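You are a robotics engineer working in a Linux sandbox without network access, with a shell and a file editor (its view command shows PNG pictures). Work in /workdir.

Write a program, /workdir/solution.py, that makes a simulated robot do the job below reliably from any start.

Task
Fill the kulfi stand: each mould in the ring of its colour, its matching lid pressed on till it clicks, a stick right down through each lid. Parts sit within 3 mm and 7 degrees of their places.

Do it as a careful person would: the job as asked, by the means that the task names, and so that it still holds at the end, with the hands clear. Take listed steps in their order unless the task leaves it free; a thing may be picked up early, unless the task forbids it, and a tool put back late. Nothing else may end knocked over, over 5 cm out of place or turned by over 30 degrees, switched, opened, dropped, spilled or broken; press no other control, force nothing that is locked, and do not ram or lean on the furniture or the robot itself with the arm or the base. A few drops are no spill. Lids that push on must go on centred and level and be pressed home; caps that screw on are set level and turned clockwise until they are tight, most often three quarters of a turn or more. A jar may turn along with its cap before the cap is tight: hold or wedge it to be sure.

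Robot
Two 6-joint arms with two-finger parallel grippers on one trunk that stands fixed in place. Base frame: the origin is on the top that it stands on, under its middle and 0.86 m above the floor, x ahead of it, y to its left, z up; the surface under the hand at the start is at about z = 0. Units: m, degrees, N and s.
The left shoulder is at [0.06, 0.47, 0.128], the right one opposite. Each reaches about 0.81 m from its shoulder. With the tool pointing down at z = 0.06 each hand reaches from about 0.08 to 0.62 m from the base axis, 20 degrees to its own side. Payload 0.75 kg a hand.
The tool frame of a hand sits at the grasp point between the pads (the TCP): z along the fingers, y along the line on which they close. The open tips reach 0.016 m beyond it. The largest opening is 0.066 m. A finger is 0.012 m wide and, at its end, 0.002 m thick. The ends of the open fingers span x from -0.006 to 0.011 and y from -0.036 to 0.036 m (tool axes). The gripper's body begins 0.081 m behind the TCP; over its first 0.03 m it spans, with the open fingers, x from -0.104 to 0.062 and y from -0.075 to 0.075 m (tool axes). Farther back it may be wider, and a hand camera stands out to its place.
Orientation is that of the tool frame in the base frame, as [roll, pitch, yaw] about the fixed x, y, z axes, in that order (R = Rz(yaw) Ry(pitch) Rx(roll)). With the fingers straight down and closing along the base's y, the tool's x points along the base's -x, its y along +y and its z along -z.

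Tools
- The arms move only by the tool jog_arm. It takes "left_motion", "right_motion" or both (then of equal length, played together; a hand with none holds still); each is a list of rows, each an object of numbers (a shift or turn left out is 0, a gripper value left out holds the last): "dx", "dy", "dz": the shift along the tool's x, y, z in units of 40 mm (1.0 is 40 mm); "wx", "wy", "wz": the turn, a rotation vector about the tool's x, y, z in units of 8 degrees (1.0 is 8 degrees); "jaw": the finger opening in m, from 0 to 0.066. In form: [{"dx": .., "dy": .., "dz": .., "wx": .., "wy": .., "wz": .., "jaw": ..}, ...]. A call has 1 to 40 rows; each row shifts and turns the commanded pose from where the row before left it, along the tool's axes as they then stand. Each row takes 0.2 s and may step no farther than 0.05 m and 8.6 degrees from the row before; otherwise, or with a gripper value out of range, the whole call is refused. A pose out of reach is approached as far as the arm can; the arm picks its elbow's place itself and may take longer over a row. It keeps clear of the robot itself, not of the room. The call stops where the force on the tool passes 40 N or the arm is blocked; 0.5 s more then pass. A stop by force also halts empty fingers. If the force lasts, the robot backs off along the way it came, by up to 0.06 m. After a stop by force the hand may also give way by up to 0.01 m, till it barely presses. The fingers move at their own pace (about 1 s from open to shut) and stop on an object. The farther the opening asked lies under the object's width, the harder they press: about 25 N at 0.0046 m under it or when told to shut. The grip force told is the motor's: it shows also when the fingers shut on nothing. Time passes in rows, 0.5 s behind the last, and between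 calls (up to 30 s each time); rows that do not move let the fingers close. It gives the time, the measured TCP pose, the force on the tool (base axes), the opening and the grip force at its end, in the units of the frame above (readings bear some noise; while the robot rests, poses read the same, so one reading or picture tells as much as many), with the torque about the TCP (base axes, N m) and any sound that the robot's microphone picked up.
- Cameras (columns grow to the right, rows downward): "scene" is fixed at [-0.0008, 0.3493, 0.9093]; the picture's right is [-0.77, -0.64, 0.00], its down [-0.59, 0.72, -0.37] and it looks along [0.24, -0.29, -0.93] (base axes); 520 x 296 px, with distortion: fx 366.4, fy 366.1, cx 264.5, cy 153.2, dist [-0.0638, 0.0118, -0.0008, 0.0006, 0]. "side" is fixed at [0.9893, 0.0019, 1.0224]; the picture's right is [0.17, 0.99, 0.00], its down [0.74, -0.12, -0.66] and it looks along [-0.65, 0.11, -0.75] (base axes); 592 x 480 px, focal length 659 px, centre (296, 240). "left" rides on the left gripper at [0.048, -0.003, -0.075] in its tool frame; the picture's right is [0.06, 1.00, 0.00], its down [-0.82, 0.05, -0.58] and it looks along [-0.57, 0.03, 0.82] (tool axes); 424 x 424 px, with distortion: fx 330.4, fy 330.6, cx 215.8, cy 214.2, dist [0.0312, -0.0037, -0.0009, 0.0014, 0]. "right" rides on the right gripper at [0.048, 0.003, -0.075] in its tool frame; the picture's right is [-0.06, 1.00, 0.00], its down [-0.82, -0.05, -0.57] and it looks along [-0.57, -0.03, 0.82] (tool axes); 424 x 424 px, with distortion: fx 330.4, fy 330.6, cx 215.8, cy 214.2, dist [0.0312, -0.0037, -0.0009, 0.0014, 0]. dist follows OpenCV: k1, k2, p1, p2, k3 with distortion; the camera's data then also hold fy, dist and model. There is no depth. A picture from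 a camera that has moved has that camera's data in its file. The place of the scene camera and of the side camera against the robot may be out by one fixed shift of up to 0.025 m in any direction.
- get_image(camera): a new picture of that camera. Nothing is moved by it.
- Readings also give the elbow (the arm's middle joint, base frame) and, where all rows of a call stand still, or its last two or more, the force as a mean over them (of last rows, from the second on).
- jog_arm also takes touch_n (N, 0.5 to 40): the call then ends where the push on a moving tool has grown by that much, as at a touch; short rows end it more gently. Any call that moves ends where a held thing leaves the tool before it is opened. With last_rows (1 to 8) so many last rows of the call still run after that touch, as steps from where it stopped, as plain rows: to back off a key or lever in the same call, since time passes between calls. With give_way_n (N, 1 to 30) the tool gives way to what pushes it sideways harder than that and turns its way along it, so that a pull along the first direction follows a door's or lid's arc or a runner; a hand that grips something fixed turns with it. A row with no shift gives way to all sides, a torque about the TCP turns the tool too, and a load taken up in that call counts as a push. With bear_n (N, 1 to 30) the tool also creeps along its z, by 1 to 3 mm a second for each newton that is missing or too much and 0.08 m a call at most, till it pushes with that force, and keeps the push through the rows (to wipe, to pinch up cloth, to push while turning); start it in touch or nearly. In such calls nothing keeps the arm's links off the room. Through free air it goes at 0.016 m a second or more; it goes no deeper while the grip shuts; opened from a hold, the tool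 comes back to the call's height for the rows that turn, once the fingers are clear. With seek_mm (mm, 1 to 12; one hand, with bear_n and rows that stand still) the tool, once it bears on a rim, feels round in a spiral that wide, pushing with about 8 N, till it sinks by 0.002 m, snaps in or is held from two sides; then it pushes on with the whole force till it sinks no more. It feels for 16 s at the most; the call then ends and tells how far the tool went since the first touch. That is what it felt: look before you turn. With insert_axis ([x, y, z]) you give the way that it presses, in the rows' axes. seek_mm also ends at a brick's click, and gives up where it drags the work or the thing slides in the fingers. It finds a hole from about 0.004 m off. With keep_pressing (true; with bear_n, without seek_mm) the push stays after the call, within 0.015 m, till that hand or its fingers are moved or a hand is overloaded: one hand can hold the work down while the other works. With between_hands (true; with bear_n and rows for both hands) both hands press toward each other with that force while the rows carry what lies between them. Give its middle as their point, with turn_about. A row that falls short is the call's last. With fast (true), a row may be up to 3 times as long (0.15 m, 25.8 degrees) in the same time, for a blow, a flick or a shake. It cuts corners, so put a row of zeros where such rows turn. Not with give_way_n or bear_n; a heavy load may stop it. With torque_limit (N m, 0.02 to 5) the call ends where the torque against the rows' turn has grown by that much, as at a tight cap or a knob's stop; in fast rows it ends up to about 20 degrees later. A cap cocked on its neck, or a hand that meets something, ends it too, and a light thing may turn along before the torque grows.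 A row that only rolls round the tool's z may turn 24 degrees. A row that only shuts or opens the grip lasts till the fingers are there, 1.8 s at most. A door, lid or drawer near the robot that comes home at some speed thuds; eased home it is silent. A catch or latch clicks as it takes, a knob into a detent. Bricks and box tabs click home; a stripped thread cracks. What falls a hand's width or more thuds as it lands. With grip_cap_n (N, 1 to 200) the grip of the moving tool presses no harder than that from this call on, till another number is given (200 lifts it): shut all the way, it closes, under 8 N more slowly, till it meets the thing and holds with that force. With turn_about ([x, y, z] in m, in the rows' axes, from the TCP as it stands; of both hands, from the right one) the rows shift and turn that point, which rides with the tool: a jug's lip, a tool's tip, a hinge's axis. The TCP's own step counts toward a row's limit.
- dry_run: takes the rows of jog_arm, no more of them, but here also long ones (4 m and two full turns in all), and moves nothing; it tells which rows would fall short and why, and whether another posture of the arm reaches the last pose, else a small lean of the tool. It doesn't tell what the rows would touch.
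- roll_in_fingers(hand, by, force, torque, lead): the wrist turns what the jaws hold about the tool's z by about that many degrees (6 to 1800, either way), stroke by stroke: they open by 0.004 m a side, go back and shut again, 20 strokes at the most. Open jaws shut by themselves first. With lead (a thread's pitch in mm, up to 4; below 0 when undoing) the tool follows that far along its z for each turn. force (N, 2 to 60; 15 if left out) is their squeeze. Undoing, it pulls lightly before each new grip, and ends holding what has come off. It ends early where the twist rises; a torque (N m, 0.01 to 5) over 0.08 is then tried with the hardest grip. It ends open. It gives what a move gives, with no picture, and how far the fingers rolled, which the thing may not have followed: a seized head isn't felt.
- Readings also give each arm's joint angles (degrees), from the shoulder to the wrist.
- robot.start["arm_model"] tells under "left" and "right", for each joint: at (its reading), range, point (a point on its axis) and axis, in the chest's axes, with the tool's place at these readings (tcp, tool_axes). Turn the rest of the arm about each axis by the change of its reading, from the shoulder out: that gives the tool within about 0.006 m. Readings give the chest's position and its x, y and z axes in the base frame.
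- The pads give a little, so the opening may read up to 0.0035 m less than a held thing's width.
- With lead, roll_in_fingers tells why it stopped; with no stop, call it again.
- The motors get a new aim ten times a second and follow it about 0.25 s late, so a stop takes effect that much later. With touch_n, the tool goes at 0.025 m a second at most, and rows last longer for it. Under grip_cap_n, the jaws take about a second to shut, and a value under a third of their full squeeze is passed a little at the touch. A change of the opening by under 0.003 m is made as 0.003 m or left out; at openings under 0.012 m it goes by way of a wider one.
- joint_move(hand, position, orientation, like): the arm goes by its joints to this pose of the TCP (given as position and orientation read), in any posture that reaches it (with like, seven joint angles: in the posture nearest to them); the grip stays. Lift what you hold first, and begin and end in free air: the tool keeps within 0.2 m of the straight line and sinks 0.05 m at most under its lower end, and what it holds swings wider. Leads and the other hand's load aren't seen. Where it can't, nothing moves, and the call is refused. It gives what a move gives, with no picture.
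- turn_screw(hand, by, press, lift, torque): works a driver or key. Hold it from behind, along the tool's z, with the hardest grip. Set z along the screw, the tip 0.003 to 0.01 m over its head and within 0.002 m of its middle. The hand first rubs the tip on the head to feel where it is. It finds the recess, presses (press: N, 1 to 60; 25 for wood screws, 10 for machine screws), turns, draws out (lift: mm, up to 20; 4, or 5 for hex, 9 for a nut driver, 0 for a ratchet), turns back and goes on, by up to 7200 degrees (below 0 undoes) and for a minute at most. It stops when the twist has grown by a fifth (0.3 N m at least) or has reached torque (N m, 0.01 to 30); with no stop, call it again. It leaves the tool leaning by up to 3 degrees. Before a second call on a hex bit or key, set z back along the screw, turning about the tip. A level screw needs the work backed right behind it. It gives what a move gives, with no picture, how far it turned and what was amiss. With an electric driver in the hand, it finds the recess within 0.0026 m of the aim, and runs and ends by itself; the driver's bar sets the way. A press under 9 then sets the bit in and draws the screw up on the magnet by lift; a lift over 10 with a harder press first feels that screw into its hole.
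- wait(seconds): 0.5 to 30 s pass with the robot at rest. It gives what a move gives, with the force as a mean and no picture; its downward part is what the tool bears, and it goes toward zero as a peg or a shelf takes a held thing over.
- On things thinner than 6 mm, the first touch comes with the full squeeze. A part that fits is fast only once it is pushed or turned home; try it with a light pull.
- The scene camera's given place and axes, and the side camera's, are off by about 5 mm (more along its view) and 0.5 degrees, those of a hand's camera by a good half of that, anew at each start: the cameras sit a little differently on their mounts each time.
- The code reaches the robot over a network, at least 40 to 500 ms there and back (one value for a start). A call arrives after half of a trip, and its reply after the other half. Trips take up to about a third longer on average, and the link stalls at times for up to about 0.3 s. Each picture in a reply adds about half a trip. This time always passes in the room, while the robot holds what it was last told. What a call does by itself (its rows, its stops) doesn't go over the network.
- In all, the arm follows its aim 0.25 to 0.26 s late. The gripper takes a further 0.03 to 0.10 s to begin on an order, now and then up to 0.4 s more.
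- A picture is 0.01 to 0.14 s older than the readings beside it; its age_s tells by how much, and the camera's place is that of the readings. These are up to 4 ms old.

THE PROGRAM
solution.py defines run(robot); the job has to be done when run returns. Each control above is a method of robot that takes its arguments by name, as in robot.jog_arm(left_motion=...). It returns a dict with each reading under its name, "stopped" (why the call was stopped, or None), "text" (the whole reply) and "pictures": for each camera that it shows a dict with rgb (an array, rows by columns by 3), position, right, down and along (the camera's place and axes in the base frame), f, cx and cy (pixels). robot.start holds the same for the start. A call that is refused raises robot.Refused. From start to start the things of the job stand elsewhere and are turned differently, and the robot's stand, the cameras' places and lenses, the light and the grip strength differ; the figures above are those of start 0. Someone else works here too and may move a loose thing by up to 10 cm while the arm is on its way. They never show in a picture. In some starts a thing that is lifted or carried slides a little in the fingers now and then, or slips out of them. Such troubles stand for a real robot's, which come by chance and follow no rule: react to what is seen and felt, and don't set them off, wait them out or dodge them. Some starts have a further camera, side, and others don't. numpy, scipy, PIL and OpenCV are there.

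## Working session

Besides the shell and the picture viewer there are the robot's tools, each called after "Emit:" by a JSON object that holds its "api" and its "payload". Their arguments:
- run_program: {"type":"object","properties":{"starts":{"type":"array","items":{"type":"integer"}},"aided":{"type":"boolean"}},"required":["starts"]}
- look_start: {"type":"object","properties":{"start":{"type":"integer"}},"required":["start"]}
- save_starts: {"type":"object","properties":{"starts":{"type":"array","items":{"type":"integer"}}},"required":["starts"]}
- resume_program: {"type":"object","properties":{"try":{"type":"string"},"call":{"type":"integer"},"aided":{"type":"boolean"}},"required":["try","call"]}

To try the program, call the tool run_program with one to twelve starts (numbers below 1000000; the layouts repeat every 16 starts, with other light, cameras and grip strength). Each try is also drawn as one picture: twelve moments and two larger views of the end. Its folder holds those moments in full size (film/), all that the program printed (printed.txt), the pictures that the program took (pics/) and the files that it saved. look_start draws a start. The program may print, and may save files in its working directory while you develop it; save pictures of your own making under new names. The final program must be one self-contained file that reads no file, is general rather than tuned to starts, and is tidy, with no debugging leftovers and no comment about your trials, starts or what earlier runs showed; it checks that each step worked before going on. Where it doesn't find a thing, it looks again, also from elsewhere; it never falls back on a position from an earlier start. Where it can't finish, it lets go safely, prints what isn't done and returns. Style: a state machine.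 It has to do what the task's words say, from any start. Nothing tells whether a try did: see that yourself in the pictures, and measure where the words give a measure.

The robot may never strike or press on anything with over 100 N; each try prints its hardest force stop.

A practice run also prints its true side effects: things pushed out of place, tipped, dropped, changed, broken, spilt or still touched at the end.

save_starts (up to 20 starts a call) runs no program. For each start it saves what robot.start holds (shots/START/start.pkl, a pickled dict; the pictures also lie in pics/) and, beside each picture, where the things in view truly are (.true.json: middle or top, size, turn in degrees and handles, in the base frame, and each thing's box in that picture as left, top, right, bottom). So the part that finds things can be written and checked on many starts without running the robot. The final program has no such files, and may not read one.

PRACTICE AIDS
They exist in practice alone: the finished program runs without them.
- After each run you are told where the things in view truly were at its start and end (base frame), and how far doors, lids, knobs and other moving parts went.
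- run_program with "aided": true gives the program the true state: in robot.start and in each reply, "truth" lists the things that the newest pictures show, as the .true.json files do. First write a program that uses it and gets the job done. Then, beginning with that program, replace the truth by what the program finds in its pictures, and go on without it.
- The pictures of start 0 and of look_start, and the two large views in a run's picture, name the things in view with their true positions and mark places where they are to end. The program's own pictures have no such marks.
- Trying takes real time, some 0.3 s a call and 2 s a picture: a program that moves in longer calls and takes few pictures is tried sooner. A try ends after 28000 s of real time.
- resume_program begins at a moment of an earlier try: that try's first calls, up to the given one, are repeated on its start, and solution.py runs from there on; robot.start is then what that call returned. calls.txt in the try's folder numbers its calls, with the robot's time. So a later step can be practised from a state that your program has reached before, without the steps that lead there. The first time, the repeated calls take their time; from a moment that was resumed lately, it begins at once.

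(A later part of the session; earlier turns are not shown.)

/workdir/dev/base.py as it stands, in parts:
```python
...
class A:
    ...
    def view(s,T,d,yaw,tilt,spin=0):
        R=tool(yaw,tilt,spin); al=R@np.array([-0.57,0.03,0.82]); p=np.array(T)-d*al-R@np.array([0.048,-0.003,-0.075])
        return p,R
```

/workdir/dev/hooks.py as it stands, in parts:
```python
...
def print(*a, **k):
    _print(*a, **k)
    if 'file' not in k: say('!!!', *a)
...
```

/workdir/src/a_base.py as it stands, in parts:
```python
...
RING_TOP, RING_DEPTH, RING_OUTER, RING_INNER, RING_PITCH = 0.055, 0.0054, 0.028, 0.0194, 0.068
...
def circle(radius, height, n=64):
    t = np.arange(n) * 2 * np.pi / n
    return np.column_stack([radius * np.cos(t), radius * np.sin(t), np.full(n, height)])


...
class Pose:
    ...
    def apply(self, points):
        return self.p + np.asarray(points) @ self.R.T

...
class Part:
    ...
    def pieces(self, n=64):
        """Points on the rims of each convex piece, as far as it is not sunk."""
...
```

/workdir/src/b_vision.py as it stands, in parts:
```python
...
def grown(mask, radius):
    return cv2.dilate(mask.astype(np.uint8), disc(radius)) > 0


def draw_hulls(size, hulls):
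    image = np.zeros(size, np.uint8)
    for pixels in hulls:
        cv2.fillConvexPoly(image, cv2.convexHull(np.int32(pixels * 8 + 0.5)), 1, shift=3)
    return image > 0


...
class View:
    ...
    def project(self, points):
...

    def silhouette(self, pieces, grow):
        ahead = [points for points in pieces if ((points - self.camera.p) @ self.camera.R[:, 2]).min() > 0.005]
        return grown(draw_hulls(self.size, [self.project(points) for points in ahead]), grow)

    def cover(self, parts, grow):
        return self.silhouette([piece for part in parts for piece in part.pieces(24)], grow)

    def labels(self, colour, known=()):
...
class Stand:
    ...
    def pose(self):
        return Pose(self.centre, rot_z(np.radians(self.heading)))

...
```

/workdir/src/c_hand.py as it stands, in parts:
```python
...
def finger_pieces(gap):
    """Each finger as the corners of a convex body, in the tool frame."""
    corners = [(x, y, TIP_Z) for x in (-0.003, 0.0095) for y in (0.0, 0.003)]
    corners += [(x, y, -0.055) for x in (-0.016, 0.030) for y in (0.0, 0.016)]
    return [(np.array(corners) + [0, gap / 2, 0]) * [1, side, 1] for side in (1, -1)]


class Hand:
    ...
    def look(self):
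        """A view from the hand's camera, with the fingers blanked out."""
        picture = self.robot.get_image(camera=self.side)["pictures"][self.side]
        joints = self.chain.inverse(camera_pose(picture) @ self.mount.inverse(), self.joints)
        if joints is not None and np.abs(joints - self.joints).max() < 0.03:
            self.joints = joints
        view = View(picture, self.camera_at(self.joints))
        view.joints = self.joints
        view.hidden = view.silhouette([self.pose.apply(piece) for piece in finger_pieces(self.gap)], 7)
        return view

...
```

```bash
cd /workdir; cat src/e_job.py
```

```text
# ------------------------------------------------------------------------------------------ job

KINDS = ("mould", "lid", "stick")
DEPTH = {"mould": MOULD_DEPTH, "lid": LID_DEPTH, "stick": STICK_DEPTH}
SEAT_LEVEL = {"mould": RING_TOP - MOULD_DEPTH, "lid": 0.0835, "stick": 0.026}
MOST_TRIES, MOST_FUMBLES = 7, 4     # how often a step is taken up, and how often it may fail with one grip

# Where the camera looks, from the stand's middle (away from the robot, and to the worker's side),
# then which way it looks and how far off the vertical.
TOUR = [(0.0, 0.0, 0, 20), (0.0, 0.09, 60, 8), (-0.14, 0.18, -30, 5), (-0.14, 0.18, -50, 30), (0.08, 0.18, -90, 5),
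        (0.0, -0.09, -150, 5), (-0.16, -0.05, -90, 20), (0.0, -0.09, -90, 22), (0.02, -0.09, -55, 22)]


class State(Enum):
    PREPARE = auto()
    SURVEY = auto()
    CHOOSE = auto()
    APPROACH = auto()
    GRIP = auto()
    CARRY = auto()
    ENTER = auto()
    SET_DOWN = auto()
    CHECK = auto()
    PRESS = auto()
    RECOVER = auto()
    FINISH = auto()
    END = auto()


class Job:
    """The state machine. A step is a kind of part and the colour of the ring that it goes to."""

    def __init__(self, robot):
        self.robot = robot
        self.hand = self.stand = self.area = self.calibration = None
        self.loose, self.holders, self.failed_grips = [], [], []
        self.seated, self.clicked, self.tries = {}, set(), Counter()
        self.step = self.part = self.grip = self.spot = self.release = None
        self.gripped = self.held = None     # the part in the tool's frame: as it was taken, and as it was last seen
        self.clear = 0.0                    # how high the tool has to be before the part in it may move sideways
        self.fumbles = self.surveys = 0
        self.surveyed = False

    def run(self):
        handlers = {State.PREPARE: self.prepare, State.SURVEY: self.survey, State.CHOOSE: self.choose,
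                    State.APPROACH: self.approach, State.GRIP: self.take, State.CARRY: self.carry,
                    State.ENTER: self.enter, State.SET_DOWN: self.set_down, State.CHECK: self.check,
                    State.PRESS: self.press, State.RECOVER: self.recover, State.FINISH: self.finish}
        state, setbacks = State.PREPARE, 0
        while state is not State.END:
            try:
                state = handlers[state]()
            except (Setback, self.robot.Refused) as reason:
                print(f"{state.name.lower()}: {reason}")
                setbacks += 1
                hopeless = self.area is None or setbacks > (40 if self.held is None else 50)
                state = State.END if state is State.FINISH else State.FINISH if hopeless else State.RECOVER
        missing = [f"the {kind} at the {colour} ring" for kind in KINDS for colour in COLOURS
                   if not self.done((kind, colour))]
        print("Not done: " + ", ".join(missing) if missing else "The stand is filled.")

    # ------------------------------------------------------------------------ what is known

    def done(self, step):
        return step in self.seated and (step[0] != "lid" or step in self.clicked)

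    def below(self, step):
        """The ring and the parts that a step's part goes onto."""
        kind, colour = step
        return [self.stand.ring(colour)] + [self.seated.get((other, colour)) for other in KINDS[:KINDS.index(kind)]]

    def seat(self, step):
        """The step's part as it is to end."""
        kind, colour = step
        foot = self.stand.ring(colour).foot * [1, 1, 0] + SEAT_LEVEL[kind] * UP
        return Part(kind, "wood" if kind == "stick" else colour, foot, UP, 0.0 if kind == "lid" else DEPTH[kind])

    def misfit(self, part, step):
        """How far a part's top is beside its place, and how far above it."""
        top = part.at(part.height) - self.seat(step).at(part.height)
        return np.hypot(top[0], top[1]), top[2]

    def in_place(self, part, step):
        beside, above = self.misfit(part, step)
        if part.kind == "lid" and step not in self.clicked:
            return beside < 0.006 and above < 0.0042 and part.tilt < 6.5
        return beside < (0.004 if part.kind == "stick" else 0.003) and above < 0.0028 and part.tilt < 4

    def askew(self, part, step):
        """Is a part in or on its seat, so that it only has to be set straight and pushed home?"""
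        beside, above = self.misfit(part, step)
        return step in self.clicked or beside < 0.02 and above < {"mould": 0.003, "lid": -1, "stick": 0.05}[part.kind]

    def note(self, part, step):
        """Take note of what has been found at a seat: the step's part, well or badly placed, or nothing."""
        self.seated.pop(step, None)
        if part is None:
            self.clicked.discard(step)
        elif self.in_place(part, step):
            self.seated[step] = part
        else:
            self.loose.append(part)
        return step in self.seated

    def things(self):
        return self.loose + list(self.seated.values()) + self.holders

    def alike(self, part):
        """The other known things that share a part's colour."""
        rings = [self.stand.ring(colour) for colour in COLOURS]
        return [other for other in rings + self.things() if other.colour == part.colour and other is not part]

    def planner(self, spare=()):
        return Planner(self.hand, self.area, [part for part in self.things() if part not in spare], self.failed_grips)

    def travel(self, pose, jaw=None):
        self.hand.glide(self.planner().route(pose, self.hand.gap if jaw is None else jaw, self.held), jaw)

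    def look_at(self, point, distance, heading, slant):
        pose = self.planner().viewpoint(point, distance, heading, slant, self.held)
        if pose is None:
            raise Setback("no place to look from")
        self.travel(pose, OPEN if self.held is None else None)
        return self.hand.look()

    def examine(self, views, step, over=()):
        """The step's part, if the views show it in or on its seat; the mould may lean in its ring."""
        seat, ring = self.seat(step), self.stand.ring(step[1])
        if seat.kind == "stick":
            if (lid := self.examine(views, ("lid", ring.colour), [seat])) is None:
                return None
            seat = replace(seat, foot=lid.at(SEAT_LEVEL["stick"] - SEAT_LEVEL["lid"]), axis=lid.axis)
            pivot, leans, beside, tilt, clutter = lid.at(LID_HEIGHT), (), 0.0004, 1, []
        else:
            pivot, leans, beside, tilt = ring.foot, (6, 12), 0.002 if seat.kind == "lid" else 0.001, 3
            clutter = [*self.below(step), *over]
        rises = [0.001] if seat.kind == "lid" else np.arange(0, DEPTH[seat.kind], 0.006)
        guesses = [replace(seat.shifted(rise * seat.axis), sunk=max(seat.sunk - rise, 0.0)) for rise in rises]
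        guesses += [seat.turned(pivot, from_rotvec(np.radians(lean) * toward(way)))
                    for lean in leans for way in range(0, 360, 45)]
        search = Search(views, seat.colour, clutter[:1], self.area)
        guess = max(guesses, key=lambda part: search.score(part) - 0.006 * part.tilt)
        fit = fit_part(views, guess, (beside, beside, 0.002 if seat.kind == "lid" else 0.003), tilt, WIDE_REACHES,
                       clutter, Pose(pivot, frame_about(seat.axis)))
        return fit.part if fit.quality > 0.5 and search.score(fit.part) > 0.3 else None

    # ------------------------------------------------------------------------------- states

    def prepare(self):
        """Find the stand, choose the arm that is nearer to it, and send the other one out of the way."""
        hands = [Hand(self.robot, side) for side in ("left", "right")]
        self.stand = first_stand(self.robot, hands)
        self.hand, idle = sorted(hands, key=lambda hand: flat_distance(hand.chain.shoulder, self.stand.centre))
        park(idle)
        self.area, self.calibration = Area(self.stand), Calibration(self.hand, self.stand)
        return State.SURVEY

    def survey(self):
        """Look over the whole work area, and find out anew what is seated and where the rest lies."""
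        views, side = [], self.hand.chain.sign
        swing = (0, 25, -25)[self.surveys % 3]
        self.surveys += 1
        for across, along, heading, slant in TOUR:
            point = self.area.pose.apply([across, along * side, 0.04])
            views.append(self.look_at(point, 0.32, (heading + swing) * side, slant))
            if not self.tries:
                self.calibration.add(views[-1])
        self.area = Area(self.stand)
        self.loose = []
        for colour in COLOURS:
            self.review(views, colour)
        for colour in (*COLOURS, "wood"):
            known = [part for part in self.loose + list(self.seated.values()) if part.colour == colour]
            wanted = [kind for kind in KINDS for ring in COLOURS
                      if colour == ("wood" if kind == "stick" else ring)]
            for part in known:
                wanted.remove(part.kind)
            search = Search(views, colour, known + [self.stand.ring(colour)] if colour in COLOURS else known, self.area)
            while wanted and (part := search.find(set(wanted))):
                wanted.remove(part.kind)
                self.loose.append(part)
        for part in self.loose:
            self.area.take_in(part)
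        self.holders = self.holders or [replace(part, kind="holder", sunk=0.0) for part in self.loose
                                        if part.kind == "stick" and part.tilt < 10]
        self.surveyed = True
        return State.CHOOSE

    def review(self, views, colour):
        """Settle what the views show at one ring, from the bottom up."""
        steps, sound = [(kind, colour) for kind in KINDS], True
        for step, above in zip(steps, steps[1:] + [None]):
            if sound and step in self.seated and (above in self.seated or above in self.clicked or self.tries[above]):
                part = self.seated[step]
                seen, filled, _ = np.transpose([view.overlap(part, view.labels(part.colour)) for view in views])
                if seen @ filled >= 0.5 * seen.sum() and self.examine(views, above) is not None:
                    continue
            sound = self.note(self.examine(views, step) if sound and self.tries[step] else None, step)

    def choose(self):
        """Take up the next step: all moulds first, upright ones before lying ones, then lids, then sticks."""
        for kind in KINDS:
            steps = [(kind, colour) for colour in COLOURS if not self.done((kind, colour))
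                     and self.tries[kind, colour] < MOST_TRIES
                     and all(self.done((other, colour)) for other in KINDS[:KINDS.index(kind)])]
            pairs = [(step, part) for step in steps
                     for part in ([self.seated[step]] if step in self.seated else self.loose)
                     if part.kind == kind and part.colour in ("wood", step[1])
                     and not any(self.askew(part, (kind, other)) for other in COLOURS if kind == "stick" and other != step[1])]
            if pairs:
                self.step, self.part = min(pairs, key=self.urgency)
                self.tries[self.step] += 1
                self.surveyed = False
                return State.PRESS if self.step in self.seated else State.APPROACH
            if steps:
                self.tries.update(steps * 2)
                return State.SURVEY
        return State.FINISH if self.surveyed else State.SURVEY

    def urgency(self, pair):
        (step, part), shoulder = pair, self.hand.chain.shoulder
        return (not self.askew(part, step), self.tries[step] // 2, part.tilt > 45,
                flat_distance(self.seat(step).foot, shoulder), -flat_distance(part.foot, shoulder))

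    def approach(self):
        """Plan a grip, go to it, and see that the part is still there."""
        part, seat = self.part, self.seat(self.step)
        planner = self.planner([part, *self.below(self.step)])
        self.grip, self.spot = planner.errand(part, seat, DEPTH[part.kind] + HOVER)
        self.failed_grips.append(self.grip)
        self.travel(backed_off(self.grip), OPEN)
        if not self.hand.reaches(self.grip):
            return State.CHOOSE
        view = self.hand.look()
        if not self.still_there(view, part):
            return State.SURVEY
        clutter = [other for other in self.alike(part) if other.kind != "holder"]
        fit = fit_part([view], part, (0.002, 0.002, 0.0007), 1.5, WIDE_REACHES, clutter)
        if fit.quality > 0.6:
            self.loose[self.loose.index(part)] = self.part = fit.part
            self.grip = pose_for(part.carried(self.grip.inverse()), fit.part, self.grip.R)
        return State.GRIP

    def still_there(self, view, part):
        seen, filled, _ = view.overlap(part, view.labels(part.colour))
        return seen < 0.15 or filled > (0.5 if part.kind == "stick" else 0.7)

    def take(self):
        """Close in on the part and grip it."""
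        hand, part, handling = self.hand, self.part, HANDLING[self.part.kind]
        hand.line(backed_off(self.grip, 0.028), 0.015)
        if not self.still_there(hand.look(), part):
            raise Setback(f"the {part.name} is no longer there")
        hand.line(backed_off(self.grip, 0.02), 0.008, handling.opening)
        if hand.lower(self.grip, 9) > 0.003:
            raise Setback(f"something is in the way of the {part.name}")
        hand.jaws(0.0, handling.force)
        if not handling.hold[0] < hand.gap < handling.hold[1]:
            raise Setback(f"the {part.name} is not between the fingers")
        held = part.carried(hand.pose.inverse())
        self.gripped = self.held = replace(held, foot=held.foot * [1, 0, 1], axis=unit(held.axis * [1, 0, 1]), sunk=0.0)
        self.clear, self.fumbles = hand.pose.p[2] + max(handling.lift, part.sunk + 0.015), 0
        self.loose.remove(part)
        self.failed_grips.pop()
        if self.askew(part, self.step):
            self.spot, self.release = None, pose_for(self.held, self.seat(self.step), hand.pose.R)
            return State.SET_DOWN
        return State.CARRY

    def holds(self):
        return self.held is not None and HANDLING[self.held.kind].hold[0] < self.hand.gap < HANDLING[self.held.kind].hold[1]

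    def measure_held(self, view, sunk=0.0):
        """Find anew how the part lies in the fingers. Gives how far that has turned it from what was known."""
        if not self.holds():
            raise Setback(f"the {self.held.name} has left the fingers")
        known = self.held
        for prior in (self.gripped, known):
            if (held := self.hand.fit_held(view, replace(prior, sunk=sunk), self.alike(known))) is not None:
                self.held = replace(held, sunk=0.0)
                return angle_between(known.axis, held.axis)
        raise Setback(f"the {known.name} cannot be made out in the fingers")

    def goal(self):
        """Where the held part is to be set down, straight under the mouth that takes it, and how deep it goes in."""
        if self.spot:
            return self.spot, 0.0
        seat, base = self.seat(self.step), self.below(self.step)[-1]
        return seat.shifted((base.at(base.height) - seat.foot) * [1, 1, 0]), DEPTH[seat.kind]

    def carry(self):
        """Bring the part over its goal, or over a free spot if it is held amiss, and see how it is held there."""
        hand = self.hand
        if hand.pose.p[2] < self.clear - 0.003:
            hand.rise(self.clear - hand.pose.p[2])
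        self.clear = 0.0
        goal, depth = self.goal()
        planner = self.planner(() if self.spot else self.below(self.step))
        cost, self.release = planner.release(self.held, goal, depth + HOVER)
        if cost == np.inf or self.fumbles >= MOST_FUMBLES and not self.spot:
            self.spot = self.planner().refuge(self.held)
            return State.CARRY
        self.travel(self.release.shifted((depth + HOVER) * UP))
        view = hand.look()
        try:
            if self.measure_held(view) > 6 and self.fumbles < 2 * MOST_FUMBLES:
                self.fumbles += 1
                return State.CARRY
        except Setback:
            if not self.spot or not self.holds():
                raise
        if goal.kind == "stick" and not self.spot:
            *under, lid = self.below(self.step)
            fit = fit_part([view], lid, (0.0015, 0.0015, 0.0004), 1.5, NEAR_REACHES, [*under, self.held.carried(hand.pose)])
            if fit.quality > 0.7:
                self.seated["lid", lid.colour] = fit.part
        self.release = pose_for(self.held, self.goal()[0], self.release.R)
        return State.SET_DOWN if self.spot else State.ENTER

    def enter(self):
        """Centre the part over the mouth that takes it, and ease it in."""
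        hand, (goal, depth) = self.hand, self.goal()
        hand.line(self.release.shifted((depth + 0.01) * UP), 0.008)
        if self.measure_held(hand.look()) > 4:
            raise Setback(f"the {goal.name} has turned in the fingers")
        self.release = pose_for(self.held, goal, self.release.R)
        self.clear = self.release.p[2] + depth + 0.012
        hand.settle(self.release.shifted((depth + 0.003) * UP), self.held.foot, 0.0008 if goal.kind == "lid" else 0.0013)
        if goal.kind != "lid":
            if hand.lower(self.release.shifted((depth - 0.018) * UP), 9 + 2 * self.fumbles) > 0.004:
                raise Setback(f"the {goal.name} does not go in")
            view, entered = hand.look(), replace(self.held, sunk=0.018).carried(hand.pose)
            if self.measure_held(view, 0.018) > 6 if goal.kind == "stick" else not self.still_there(view, entered):
                raise Setback(f"the {goal.name} has been pushed aside")
        return State.SET_DOWN

    def set_down(self):
        """Let the part down all the way while feeling for resistance, let go and draw back."""
        hand, kind, clicks = self.hand, self.held.kind, self.hand.clicks
        if self.spot:
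            tips = self.release.apply(finger_points(HANDLING[kind].opening))[:, 2].min()
            hand.lower(self.release.shifted(max(BOARD_TOP + 0.002 - tips, 0.0) * UP), 8)
        elif hand.lower(self.release.shifted(-0.001 * (kind == "stick") * UP), 16 if kind == "stick" else 9) > 0.005:
            raise Setback(f"the {self.held.name} does not go down")
        if kind == "lid" and hand.clicks > clicks:
            self.clicked.add(self.step)
        hand.let_go(HANDLING[kind].opening)
        placed, self.held = self.held.carried(hand.pose), None
        hand.line(backed_off(hand.pose, 0.04), 0.015)
        if self.spot:
            self.loose.append(placed)
            return State.SURVEY
        self.seated[self.step] = self.seat(self.step)
        return State.CHECK

    def check(self):
        """Look at the part that has just been set down or pressed."""
        seat = self.seat(self.step)
        view = self.look_at(seat.at(seat.height - 0.01), 0.18, heading_of(-self.hand.pose.R[:, 0]), 38)
        part = self.examine([view], self.step)
        if part is None or not self.in_place(part, self.step):
            return State.SURVEY
        self.seated[self.step] = part
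        return State.CHOOSE

    def press(self):
        """Press a lid with a fingertip on each side of its boss, harder and harder till it clicks."""
        hand, lid, clicks = self.hand, self.seated[self.step], self.hand.clicks
        level = self.seat(self.step).shifted((lid.middle - self.seat(self.step).foot) * [1, 1, 0] + 0.001 * UP)
        poses = self.planner([lid, *self.below(self.step)]).grips(level, 0)
        if not poses:
            raise Setback(f"the {lid.name} cannot be reached")
        pose = poses[0][1]
        self.travel(pose.shifted(0.03 * UP), 0.028)
        hand.settle(pose.shifted(0.004 * UP), GRIP_POINT, 0.0012)
        hand.line(pose.shifted(-0.002 * UP), 0.004)
        rest = hand.aimed
        for force in range(6, 39, 4):
            hand.push(rest, force)
            if hand.clicks > clicks or hand.force[2] > 33:
                break
        # A lid that stays silent under two full presses, and lies level and low, was home already.
        if hand.clicks > clicks or self.tries["press", self.step]:
            self.clicked.add(self.step)
        self.tries["press", self.step] += 1
        self.failed_grips.append(pose)
        hand.follow([rest])
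        hand.rise(0.04)
        return State.CHECK

    def recover(self):
        """After a setback: go on with a part that is still held, else let go, draw back and look anew."""
        hand = self.hand
        self.fumbles += 1
        if self.holds() and self.fumbles < 3 * MOST_FUMBLES and self.step not in self.clicked:
            return State.CARRY
        self.held = None
        hand.let_go(min(hand.gap + 0.025, OPEN))
        hand.rise(0.04)
        return State.SURVEY

    def finish(self):
        if self.area is not None:
            self.travel(self.planner().viewpoint(self.stand.centre, 0.32, 0, 30))
        return State.END


def park(hand):
    """Lift a hand and take it to its own side, high over everything."""
    target = Pose(np.array([0.3, 0.46 * hand.chain.sign, 0.3]), aim(0))
    lifted = hand.raised(hand.joints, max(0.27 - hand.pose.p[2], 0.0))
    hand.glide(joint_path([hand.joints, lifted, hand.joints_for(target)]))


def first_stand(robot, hands):
    """Look for the stand: from the fixed cameras, again with the arms out of the way, then from the hands."""
    def views():
        fixed = [name for name in ("scene", "side") if name in robot.start["pictures"]]
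        for name in fixed:
            yield View(robot.start["pictures"][name], camera_pose(robot.start["pictures"][name]))
        for hand in hands:
            park(hand)
        for name in fixed:
            picture = robot.get_image(camera=name)["pictures"][name]
            yield View(picture, camera_pose(picture))
        for hand in hands:
            for y, heading in ((0.4, -30), (0.3, -60), (0.15, -30), (0.1, -90)):
                pose = Pose(np.array([0.25, y * hand.chain.sign, 0.28]), aim(heading * hand.chain.sign, -10))
                hand.glide(joint_path([hand.joints, hand.joints_for(pose)]))
                yield hand.look()
            park(hand)

    for view in views():
        if (stand := find_stand(view)) is not None:
            return stand
    raise Setback("the stand was not found")


def run(robot):
    Job(robot).run()
```

```bash
cd /workdir; cat dev/hooks.py; cat dev/t_held2.py; cat dev/held2.py; cat dev/ov.sh; cat dev/t_end.py
```

```text
# ---- development hooks (never part of the final program)
import pickle as _pk, time as _tm, traceback as _tb
np.set_printoptions(linewidth=220, suppress=True, precision=1)
class _Rec:
    def __init__(s, robot):
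        s.r = robot; s.start = robot.start; s.Refused = robot.Refused; s.log = [('start', {}, robot.start)]; s.f = open('log.txt', 'w'); s.clock = 0
    def __getattr__(s, n):
        def call(**k):
            r = getattr(s.r, n)(**k); s.log.append((n, k, {a: b for a, b in r.items() if a != 'text'})); s.clock = r.get('clock', s.clock)
            ex = {a: b for a, b in r.items() if not a.startswith(('left_', 'right_', 'chest', 'clock', 'text', 'truth', 'pictures', 'left joints', 'right joints', 'taken', 'stops so far')) and b is not None}
            if ex: say('   #', n, ex)
            return r
        return call
RB = JOB = None
def say(*a):
    if RB: print(f'{len(RB.log)-1:3d} {RB.clock:4.0f}', *a, file=RB.f); RB.f.flush()
def _pr(p): return 'None' if p is None else f'{p.name} mid {p.middle*1000} ax {p.axis*57.3}'
def _true(p):
    r = next((r for n, k, r in RB.log[::-1] if n == 'get_image'), RB.start)
    name = {'mould': f'{p.colour} kulfi mould', 'lid': f'{p.colour} mould lid', 'stick': 'kulfi stick'}.get(p.kind)
    ts = [t for t in r.get('truth', []) if t['name'] == name]
    if not ts or JOB.stand is None: return ''
    G = Pose(JOB.stand.centre * [1, 1, 0], rot_z(np.radians((JOB.stand.heading + 45) % 90 - 45))) @ Pose(np.array([-0.32, -round(JOB.stand.centre[1] * 20) / 20, 0]), np.eye(3))
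    t = min(ts, key=lambda t: np.linalg.norm(G.apply(t['centre']) - p.middle))
    return f"| err {(p.middle - G.apply(t['centre']))*1000} tilt {p.tilt:.0f}/{t['tilt']}"
def _annotate(view, parts, tag, scale=2):
    im = cv2.resize(view.rgb[..., ::-1].astype(np.uint8), None, fx=scale, fy=scale, interpolation=cv2.INTER_CUBIC)
    for c in cv2.findContours(cv2.resize(view.hidden.astype(np.uint8), None, fx=scale, fy=scale), cv2.RETR_LIST, cv2.CHAIN_APPROX_NONE)[0]: cv2.drawContours(im, [c], 0, (90, 90, 90), 1)
    for p in parts:
        if p is None or ((p.middle - view.camera.p) @ view.camera.R[:, 2]) < 0.02: continue
        for q in view.project(view.outline(p)[0])[::2]: cv2.circle(im, tuple(np.round(((q + 0.5) * scale - 0.5) * 8).astype(int).tolist()), 8, (255, 255, 255), -1, cv2.LINE_AA, 3)
    cv2.putText(im, f'{view.n} {tag}', (8, 28), 0, 0.9, (0, 255, 255), 2)
    cv2.imwrite(f'a{view.n:03d}_{tag}.jpg', im)
_STATE = ['']; _VIEWS = []
def _wrap(cls, name, after):
    f = getattr(cls, name)
    def g(self, *a, **k):
        r = f(self, *a, **k); after(self, r, *a, **k); return r
    setattr(cls, name, g)
def _looked(h, v): v.n = len(RB.log) - 1; _VIEWS.append(v); del _VIEWS[:-12]
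_wrap(Hand, 'look', _looked)
def _pose(P):
    z = P.R[:, 2]; hd = heading_of(np.cross(P.R[:, 1], UP)); return f"{P.p*1000} hd {hd:.0f} ln {np.degrees(np.arctan2(z@toward(hd),-z[2])):.0f}"
def _moved(h, r, path, jaw=None, **o):
    if h is JOB.hand: say('     mv', len(path), _pose(h.pose), 'lead', (h.pose_at(h.aimed).p - h.pose.p) * 1000, 'F', h.force, 'gap %.1f' % (h.gap * 1000), 'q', np.degrees(h.joints).round().astype(int).tolist() if len(path) > 8 else '')
_wrap(Hand, 'follow', _moved)
_wrap(Hand, "lower", lambda h, r, target, *a, **k: say('    lowered: miss', (h.pose.p - target.p) * 1000, 'F', h.force))
_wrap(Hand, 'settle', lambda h, r, target, point, *a: say('    settled: miss', (h.pose.apply(point) - target.apply(point)) * 1000))
_wrap(Calibration, 'add', lambda c, r, v: say('    cal', r, 'err %.2f' % c.error if c.views else '', np.degrees(c.hand.errors[:6]), c.hand.errors[6:9] * 1000, 'z %.1f' % (c.hand.errors[12] * 1e3), c.stand.centre * 1000, '%.2f' % c.stand.heading))
_fit_part = fit_part; _FITS = []; _QUIET = []
_fit_held = Hand.fit_held
def _held(h, view, held, clutter):
    _QUIET.append(1); _FITS.clear(); r = _fit_held(h, view, held, clutter); _QUIET.clear()
    p = None if r is None else r.carried(h.pose)
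    f = max(_FITS, key=lambda f: f.quality) if r is None else min(_FITS, key=lambda f: np.linalg.norm(f.part.foot - p.foot))
    say('    held', _pr(p), 'lean %.1f' % np.degrees(np.arctan2(r.axis[0], -r.axis[2])) if r else '', 'slid', None if r is None else (r.at(HANDLING[r.kind].height) - JOB.gripped.at(HANDLING[r.kind].height)) * 1000, 'seen %.2f q %.2f n%d' % (f.seen, f.quality, len(_FITS)), _true(f.part))
    _annotate(view, [f.part], _STATE[0]); return r
Hand.fit_held = _held
def fit_part(views, guess, *a, **k):
    f = _fit_part(views, guess, *a, **k)
    _FITS.append(f)
    if len(views) == 1 and not _QUIET:
        say('    fit', _pr(f.part), 'moved', (f.part.middle - guess.middle) * 1000, 'seen %.2f q %.2f' % (f.seen, f.quality), _true(f.part)); _annotate(views[0], [f.part], _STATE[0])
    return f
def _still(j, r, view, part):
    say('    still', r, np.array(view.overlap(part, view.labels(part.colour))) * 100)
    if not r or _STATE[0] == 'take': _annotate(view, [part], _STATE[0])
_wrap(Job, 'still_there', _still)
def _state(name):
    f = getattr(Job, name)
    def g(self):
        _STATE[0] = name; t = _tm.process_time()
        if name != 'choose': say(name.upper(), self.step, self.tries[self.step])
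        r = f(self)
        if name == 'survey':
            for p in self.loose: say('  loose', _pr(p), _true(p))
            say('  seated', ' '.join(f'{c[0]}{k[0]}:%.1f/%+.1f/%.0f' % (*np.multiply(self.misfit(p, (k, c)), 1000), p.tilt) for (k, c), p in self.seated.items()), 'cpu %.1f' % (_tm.process_time() - t))
            for v in _VIEWS[-len(TOUR):]: _annotate(v, self.loose + list(self.seated.values()), 'survey')
        return r
    setattr(Job, name, g)
for _n in ('prepare', 'survey', 'choose', 'approach', 'take', 'carry', 'enter', 'set_down', 'check', 'press', 'recover', 'finish'): _state(_n)
_print = print
def print(*a, **k):
    _print(*a, **k)
    if 'file' not in k: say('!!!', *a)
def run(robot):
    global RB, JOB
    RB = _Rec(robot); JOB = Job(RB)
    try: JOB.run()
    except Exception: say(_tb.format_exc()); raise
    finally: _pk.dump(RB.log, open('log.pkl', 'wb'))
from held2 import *
import glob
from multiprocessing import Pool
kind=sys.argv[1]
if os.environ.get('PATCH'): exec(open(os.environ['PATCH']).read())
def one(run):
    rows=[]
    for c,H,v,prior,clutter,centre,tilt in cases(run,kind):
        if c['sunk'] and kind=='mould': continue
        h=H.fit_held(v,prior,clutter); p0=prior.carried(H.pose)
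        if h is None: rows.append((run[4:],c['n'],np.nan,np.nan,np.nan,np.nan,0)); continue
        p=h.carried(H.pose); e=(p.middle-centre)*1000
        rows.append((run[4:],c['n'],np.hypot(*e[:2]),e[2],p.tilt-tilt,angle_between(h.axis,prior.axis),round(np.degrees(np.arctan2(prior.axis[0],-prior.axis[2])))))
    return rows
rows=sum(Pool(2).map(one,sorted(d.split('/')[-1] for p in sys.argv[2:] for d in glob.glob(f'/workdir/runs/{p}*'))),[])
A=np.array([r[2:] for r in rows]); print(len(A),'none',np.isnan(A[:,0]).sum())
for i,n in enumerate(('xy','z','tilt','swing')): print(n,np.nanpercentile(np.abs(A[:,i]),[50,75,90,97,100]),'mean %.2f'%np.nanmean(A[:,i]))
for r in sorted(rows,key=lambda r:-np.nan_to_num(r[2]+abs(r[4])/2,nan=99))[:int(os.environ.get('TOP',8))]: print(r[0],r[1],np.round(r[2:],1))
"""Cache of held-part views with their priors, from logged runs: /tmp/held_RUN.pkl"""
from replay import *
import re, os
def harvest(run):
    f=f'/tmp/held_{run}.pkl'
    if os.path.exists(f): return pickle.load(open(f,'rb'))
    J,views,truth,log=tour(run); H=J.hand; R=J.robot; poses={}; pics={}
    for i,(n,k,r) in enumerate(log):
        if i and 'left_position' in r: H.take(r)
        poses[i]=(H.joints.copy(),H.gap)
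    out=[]; st=None; part=None
    for l in open(f'/workdir/runs/{run}/log.txt'):
        m=re.match(r" *(\d+) +\d+ ([A-Z_]+) \('(\w+)', '(\w+)'",l)
        if m:
            if st=='TAKE' and m[2] in('CARRY','SET_DOWN'):
                h=part.carried(H.pose_at(poses[int(m[1])][0]).inverse()); prior=(h.foot*[1,0,1],unit(h.axis*[1,0,1]))
            st,kind,col=m[2],m[3],m[4]; k=0
        m=re.match(r" *(\d+) +\d+ +(fit|held) .* mid \[(.*?)\] ax \[(.*?)\]",l)
        if m and m[2]=='fit' and st=='APPROACH':
            ax=unit(np.array(m[4].split(),float)); part=Part(kind,'wood' if kind=='stick' else col,np.zeros(3),ax); part.foot=np.array(m[3].split(),float)/1000-ax*part.height/2
        if re.match(r" *(\d+) +\d+ +held",l):
            n=int(l.split()[0]); k+=1
            out.append(dict(run=run,n=n,state=st,sunk=0.018*(st=='ENTER' and k==2),kind=kind,colour=part.colour,ring=col,prior=prior,joints=poses[n][0],gap=poses[n][1],reply=log[n][2]))
    D=dict(cases=out,errors=H.errors,start=log[0][2],stand=(J.stand.centre,J.stand.heading,J.stand.slots)); pickle.dump(D,open(f,'wb')); return D
def cases(run,kind):
    D=harvest(run); R=Replay(); R.start=D['start']; H=Hand(R,'left'); H.errors=D['errors']; S=Stand(*D['stand']); J=Job(R); J.stand=S
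    G=Pose(S.centre*[1,1,0],rot_z(np.radians((S.heading+45)%90-45)))@Pose(np.array([-.32,-round(S.centre[1]*20)/20,0]),np.eye(3))
    for c in D['cases']:
        if c['kind']!=kind: continue
        H.joints,H.gap=c['joints'],c['gap']; R.get_image=lambda camera,c=c:c['reply']; v=H.look(); v.n=c['n']
        prior=Part(kind,c['colour'],*c['prior'],c['sunk']); p=prior.carried(H.pose)
        name={'mould':f'{p.colour} kulfi mould','lid':f'{p.colour} mould lid','stick':'kulfi stick'}[kind]
        ts=[t for t in c['reply'].get('truth',[]) if t['name']==name]
        if not ts: continue
        t=min(ts,key=lambda t:np.linalg.norm(G.apply(t['centre'])-p.middle))
        clutter=[] if kind=='stick' else [S.ring(c['ring'])]+([J.seat(('mould',c['ring']))] if kind=='lid' else [])
        yield c,H,v,prior,clutter,G.apply(t['centre']),t['tilt']
if __name__=='__main__':
    import glob
    from multiprocessing import Pool
    def f(r): harvest(r); return 0
    Pool(2).map(f,[d.split('/')[-1] for p in sys.argv[1:] for d in glob.glob(f'/workdir/runs/{p}*')])
#!/bin/sh
# ov.sh RUN : one line per start with the number of surveys, and the setbacks
cd /workdir; for d in $(ls -d runs/$1_* | sort -t t -k3 -n); do echo "$d surveys $(grep -c SURVEY $d/log.txt) presses $(grep -c PRESS $d/log.txt) approaches $(grep -c APPROACH $d/log.txt) thuds $(grep -c thud $d/log.txt)"; grep -E '!!!|thud|still False|left the tool' $d/log.txt | grep -v "is filled" | cut -c1-150 | head -${2:-8}; done
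"""Final truth of each run: offsets (mm) from the ideal seat and tilt."""
import sys,pickle,glob,numpy as np
C=('blue','green','yellow','red')
for pat in sys.argv[1:]:
  for d in sorted(glob.glob(f'/workdir/runs/{pat}*'),key=lambda d:int(d.split('start')[1])):
    log=pickle.load(open(d+'/log.pkl','rb')); T={}; sticks=[]
    y0=[round(t['centre'][1]+.224,2) for n,k,r in log[:30] for t in r.get('truth',[]) if t['name']=='kulfi stick']
    if not y0: continue
    y0=y0[0]
    for n,k,r in log[-24:]:
        for t in r.get('truth',[]):
            if t['name']=='kulfi stick':
                i=round((t['centre'][1]-y0)/.068+1.5)
                if 0<=i<4 and abs(t['centre'][0]-.32)<.02: T[C[i]+' stick']=t
            else: T[t['name']]=t
    out=[]
    for i,c in enumerate(C):
        s=[]
        for name,z in ((f'{c} kulfi mould',.055),(f'{c} mould lid',.095),(f'{c} stick',.08)):
            t=T.get(name)
            if t is None: s.append('-'); continue
            e=(np.array(t['centre'])-[.32,y0+.068*(i-1.5),z])*1000; s.append('%.0f/%+.0f/%d'%(np.hypot(*e[:2]),e[2],t['tilt']))
        out.append(c[0]+' '+' '.join(s))
    print(d.split('_')[-1],' | '.join(out))
```

```bash
cd /workdir; cp -r src src_018; python3 - <<'P'
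import re
f='src/b_vision.py'; s=open(f).read()
s=s.replace('''    def silhouette(self, pieces, grow):
        ahead = [points for points in pieces if ((points - self.camera.p) @ self.camera.R[:, 2]).min() > 0.005]
        return grown(draw_hulls(self.size, [self.project(points) for points in ahead]), grow)

    def cover(self, parts, grow):
        return self.silhouette([piece for part in parts for piece in part.pieces(24)], grow)
''','''    def silhouette(self, pieces):
        ahead = [points for points in pieces if ((points - self.camera.p) @ self.camera.R[:, 2]).min() > 0.005]
        return draw_hulls(self.size, [self.project(points) for points in ahead])

    def cover(self, parts, grow):
        """The pixels that these parts take up, and some more around them. A ring is seen through."""
        covered = np.zeros(self.size, bool)
        for part in parts:
            own = self.silhouette(part.pieces(24))
            if part.kind == "ring":
                top, bottom = (self.silhouette([part.foot + circle(RING_INNER, z, 24)]) for z in (0, -RING_DEPTH))
                own &= ~(top & bottom)
            covered |= own
        return grown(covered, grow)
''')
open(f,'w').write(s)
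f='src/c_hand.py'; s=open(f).read()
s=s.replace("view.hidden = view.silhouette([self.pose.apply(piece) for piece in finger_pieces(self.gap)], 7)","view.hidden = grown(view.silhouette([self.pose.apply(piece) for piece in finger_pieces(self.gap)]), 7)")
open(f,'w').write(s)
P
grep -n "silhouette" dev/*.py | head; head -30 dev/replay.py; ./build.sh; cd dev; time python3 t_held2.py mould 017 018
```

```text
dev/held.py:22:                v.hidden=v.silhouette([v.pose.apply(p) for p in finger_pieces(v.gap)],7); v.part=Part(**d['part']); v.step=d['step']
dev/t_tour.py:7:        v=View(s['pictures']['left'],H.camera_at(H.joints)); v.hidden=v.silhouette([H.pose.apply(p) for p in finger_pieces(OPEN)],7)
dev/t_tour2.py:13:        v=View(s['pictures']['left'],H.camera_at(H.joints)); v.hidden=v.silhouette([H.pose.apply(p) for p in finger_pieces(OPEN)],7)
from exp import *
class Replay:
    """Feeds the tour pictures of a logged run to a fresh Job."""
    class Refused(Exception): pass
def tour(run, first=0):
    log=pickle.load(open(f'/workdir/runs/{run}/log.pkl','rb'))
    R=Replay(); R.start=log[0][2]; J=Job(R)
    J.hand=H=Hand(R,'left'); views=[]; truth={}
    y0=None
    pics=[]
    for n,k,r in log[1:]:
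        if 'left_position' in r: H.take(r)
        if n=='get_image' and k['camera']=='left':
            R.get_image=lambda camera,r=r: r
            pics.append((H.look(),r))
            if len(pics)==len(TOUR): break
    for v,r in pics:
        for t in r.get('truth',[]): truth[t['name'] if t['name']!='kulfi stick' else 'stick %.2f'%t['centre'][0]]=t
    y0=round([t for n,t in truth.items() if n.startswith('stick')][0]['centre'][1]+.224,2)
    J.stand=Stand(np.array([0.32,y0,RING_TOP]),90,dict(zip(COLOURS,[-1.5,-.5,.5,1.5]))); J.area=Area(J.stand); J.calibration=Calibration(H,J.stand)
    views=[v for v,r in pics]
    for v in views: J.calibration.add(v)
    for v in views: v.camera=H.camera_at(v.joints)
    J.area=Area(J.stand); J.off=np.append(J.stand.centre[:2]-[0.32,y0],0)
    return J,views,truth,log
def true_of(J,truth,p):
    name={'mould':f'{p.colour} kulfi mould','lid':f'{p.colour} mould lid','stick':'kulfi stick'}[p.kind]
    ts=[t for t in truth.values() if t['name']==name]
    if not ts: return ''
    t=min(ts,key=lambda t:np.linalg.norm(t['centre']-p.middle))
1548 lines
182 none 2
xy [1.12 1.54 1.97 3.02 4.41] mean 1.22
z [0.72 1.1  1.76 2.36 3.14] mean -0.63
tilt [0.51 0.96 1.57 2.53 6.22] mean 0.30
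swing [0.69 1.34 1.93 3.59 6.32] mean 1.03
start25 92 [nan nan nan nan  0.]
start25 94 [nan nan nan nan  0.]
start26 113 [ 3.4 -0.3  5.   5.  20. ]
start7 162 [   4.4   -2.1   -2.5    4.7 -120. ]
start24 74 [   3.6   -0.4   -2.6    3.1 -120. ]
start1 82 [ 2.8 -2.2 -4.   4.2  0. ]
start19 77 [ 1.5 -1.4  6.2  6.3 55. ]
start0 237 [   3.5    0.9   -1.2    2.2 -120. ]
real	1m46.969s
user	2m40.187s
sys	0m22.269s
```

```bash
cd /workdir; cat dev/forces.py; cat > dev/forces2.py <<'P'
"""Force growth from the end of settle to the end of the first lowering in ENTER."""
import sys,glob,re,numpy as np
rows={}
for pat in sys.argv[1:]:
  for d in sorted(glob.glob(f'/workdir/runs/{pat}*')):
    st=None; last=None; base=None
    for l in open(d+'/log.txt'):
        m=re.match(r" *(\d+) +\d+ ([A-Z_]+) \('(\w+)', '(\w+)'",l)
        if m: st,kind,col=m[2],m[3],m[4]; base=None if st=='ENTER' else base
        m=re.search(r" mv .* F \[(.*?)\]",l)
        if m: last=np.array(m[1].split(),float)
        if 'settled' in l and st=='ENTER': base=last
        m=re.search(r"lowered: miss \[(.*?)\] F \[(.*?)\]",l)
        if m and st in('ENTER','SET_DOWN') and base is not None:
            F=np.array(m[2].split(),float); rows.setdefault((kind,st),[]).append((F[2]-base[2],F[2],base[2],float(m[1].split()[2]),d.split('/')[-1],int(l.split()[0])))
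for k,r in sorted(rows.items()):
    A=np.array([x[:4] for x in r]); print(k,len(r),'grow',np.percentile(A[:,0],[0,10,50,90,95]).round(1),'base',np.percentile(A[:,2],[0,50,100]).round(1))
    print('    top',[(round(x[0],1),x[1],x[3],x[4][4:],x[5]) for x in sorted(r,reverse=True)[:7]])
P
python3 dev/forces2.py 016 017 018 | sed 's/np.float64//g'
```

```text
import sys,re,glob,collections
D=collections.defaultdict(list)
for pat in sys.argv[1:]:
  for f in glob.glob(f'/workdir/runs/{pat}*/log.txt'):
    st=None
    for l in open(f):
        m=re.match(r" *\d+ +\d+ ([A-Z_]+) \('(\w+)'",l)
        if m: st=(m[1],m[2])
        m=re.search(r"lowered: miss \[(.*)\] F \[(.*)\]",l)
        if m: D[st].append((float(m[2].split()[2]),float(m[1].split()[2])))
for k,v in sorted(D.items()):
    v.sort(); print(k,len(v),'median %.1f'%v[len(v)//2][0],' top F/dz:',' '.join('%.0f/%.0f'%x for x in v[-14:]))
('lid', 'SET_DOWN') 56 grow [-3.6  0.1  5.1  7.6  8.8] base [-1.5  1.4  2.9]
    top [((9.6), (9.6), 1.2, 'start1', 311), ((9.1), (11.0), 1.6, 'start0', 414), ((9.0), (9.4), 1.3, 'start26', 193), ((8.7), (9.7), 1.5, 'start29', 161), ((7.8), (9.2), 1.9, 'start25', 238), ((7.7), (6.2), 2.0, 'start30', 154), ((7.6), (8.8), 2.4, 'start29', 126)]
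('mould', 'ENTER') 76 grow [-1.6 -0.8  0.4  2.6  3.6] base [-1.9  1.4  2.9]
    top [((12.6), (11.6), 3.2, 'start25', 96), ((9.3), (9.0), 5.0, 'start25', 89), ((4.8), (7.2), 3.4, 'start21', 80), ((3.9), (2.0), -1.0, 'start1', 131), ((3.5), (2.6), 0.0, 'start1', 218), ((2.8), (1.3), -0.3, 'start1', 88), ((2.7), (1.4), -0.3, 'start4', 56)]
('mould', 'SET_DOWN') 66 grow [-1.8 -0.5  0.9  4.   4.7] base [-1.9  1.5  2.9]
    top [((11.2), (10.2), 2.7, 'start25', 98), ((7.2), (9.6), 3.9, 'start21', 82), ((4.9), (3.0), 0.5, 'start1', 133), ((4.8), (3.5), 1.7, 'start4', 58), ((4.5), (3.6), 0.6, 'start18', 36), ((4.2), (3.5), 1.0, 'start22', 36), ((4.2), (2.7), -0.8, 'start1', 172)]
('stick', 'ENTER') 58 grow [-4.6 -0.9  0.2  0.9  1.1] base [0.7 1.8 3.2]
    top [((2.0), (3.1), 0.2, 'start7', 433), ((1.2), (2.0), 0.2, 'start22', 321), ((1.2), (1.9), -0.1, 'start1', 400), ((1.1), (2.0), 0.3, 'start25', 392), ((1.1), (2.4), -0.5, 'start18', 295), ((1.0), (1.8), 0.4, 'start21', 342), ((0.9), (2.6), -0.4, 'start22', 277)]
('stick', 'SET_DOWN') 55 grow [-1.   0.3  3.1  7.5  8.5] base [0.7 1.8 3. ]
    top [((12.8), (14.3), 4.6, 'start24', 443), ((9.1), (10.0), 3.7, 'start29', 281), ((8.6), (9.4), 1.2, 'start24', 465), ((8.5), (10.6), 3.3, 'start19', 283), ((7.5), (9.4), 2.8, 'start25', 350), ((7.5), (8.9), 2.7, 'start19', 337), ((7.4), (9.2), 0.3, 'start0', 612)]
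```

```bash
cd /workdir; ls runs/019_start26 | head; head -c 1500 runs/019_start26/printed.txt; ls dev | tr '\n' ' '; grep -l dry_run dev/* 2>/dev/null; grep -E "!!!|fall short|APPROACH|SURVEY|loose yellow mould" runs/018_start26/log.txt | cut -c1-260 | head -40
```

```text
calls.txt
dry.pkl
film
film.png
pics
printed.txt
solution.py
__pycache__ ba.pkl ba.py base.py em.py exp.py forces.py forces2.py geo.py held.py held2.py hooks.py kin.py layouts.py m1.png m2.png mont.py ov.sh replay.py rerun.py slides.py t1.py t_cal.py t_dbg.py t_desc.py t_dry.py t_dry2.py t_end.py t_exam.py t_floor.py t_fric.py t_held.py t_held2.py t_in.py t_lean.py t_lying.py t_miss.py t_noise.py t_plan.py t_show.py t_spot.py t_stops.py t_survey.py t_tip.py t_tip2.py t_tour.py t_tour2.py vis.py   1    4 SURVEY None 0
 20   52   loose yellow mould mid [190.2 437.9  47.4] ax [-0.2  0.5 57.3] | err [-0.   0.2  1.4] tilt 1/0
 20   52 APPROACH ('mould', 'red') 1
 42   95 APPROACH ('mould', 'yellow') 1
 45  106    # dry_run {'left hand would fall short': "row 4 (row 4: the arm would meet the robot's body; short by 0.005 m and 0.0 degrees; no clear posture reaches the last pose from here; it does with the tool turned by [-14.0, -2.0, 5.0] degrees about the ba
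 45  106 APPROACH ('mould', 'yellow') 2
 47  117    # dry_run {'left hand would fall short': "row 3, 4 (row 3: the arm would meet the robot's body; short by 0.007 m and 0.0 degrees; no clear posture reaches the last pose from here)"}
 47  117 APPROACH ('mould', 'green') 1
 69  151 APPROACH ('mould', 'blue') 1
 91  181 APPROACH ('mould', 'yellow') 3
 93  193    # dry_run {'left hand would fall short': "row 4 (row 4: the arm would meet the robot's body; short by 0.004 m and 0.0 degrees; no clear posture reaches the last pose from here; it does with the tool turned by [4.0, 13.0, -7.0] degrees about the bas
 93  193 APPROACH ('mould', 'yellow') 4
 95  203    # dry_run {'left hand would fall short': "row 3, 4 (row 3: the arm would meet the robot's body; short by 0.01 m and 0.0 degrees; no clear posture reaches the last pose from here)"}
 95  203 APPROACH ('mould', 'yellow') 5
 97  218    # dry_run {'left hand would fall short': "row 4 (row 4: the arm would meet the robot's body; short by 0.004 m and 0.0 degrees; no clear posture reaches the last pose from here; it does with the tool turned by [11.0, 4.0, -9.0] degrees about the bas
 97  218 APPROACH ('mould', 'yellow') 6
101  243    # dry_run {'left hand would fall short': "row 3, 4 (row 3: the arm would meet the robot's body; short by 0.01 m and 0.0 degrees; no clear posture reaches the last pose from here)"}
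101  243 APPROACH ('mould', 'yellow') 7
117  279 SURVEY ('mould', 'yellow') 7
127  307 !!! survey: the arm fell short
130  311 SURVEY ('mould', 'yellow') 7
148  356   loose yellow mould mid [221.4 304.2  47. ] ax [ 0.3  0.  57.3] | err [ 0.3 -0.2  1. ] tilt 0/0
148  356 APPROACH ('lid', 'red') 1
178  410 APPROACH ('lid', 'green') 1
207  457 APPROACH ('lid', 'blue') 1
239  516 APPROACH ('stick', 'red') 1
261  550 APPROACH ('stick', 'green') 1
285  589 APPROACH ('stick', 'blue') 1
307  622 SURVEY ('stick', 'blue') 1
326  670   loose yellow mould mid [221.4 304.2  46.6] ax [ 0.2  0.  57.3] | err [ 0.3 -0.2  0.6] tilt 0/0
326  670 SURVEY ('stick', 'blue') 1
336  721 !!! survey: the arm fell short
339  725 SURVEY ('stick', 'blue') 1
357  770   loose yellow mould mid [221.5 304.1  46.9] ax [ 0.3  0.2 57.3] | err [ 0.4 -0.2  0.9] tilt 0/0
357  770 SURVEY ('stick', 'blue') 1
376  840   loose yellow mould mid [221.4 304.1  46.6] ax [ 0.1  0.1 57.3] | err [ 0.4 -0.3  0.6] tilt 0/0
376  840 SURVEY ('stick', 'blue') 1
395  912   loose yellow mould mid [221.6 304.   46.5] ax [ 0.  -0.  57.3] | err [ 0.5 -0.3  0.5] tilt 0/0
396  933 !!! Not done: the mould at the blue ring, the mould at the yellow ring, the lid at the blue ring, the lid at the yellow ring, the stick at the blue ring, the stick at the yellow ring
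```

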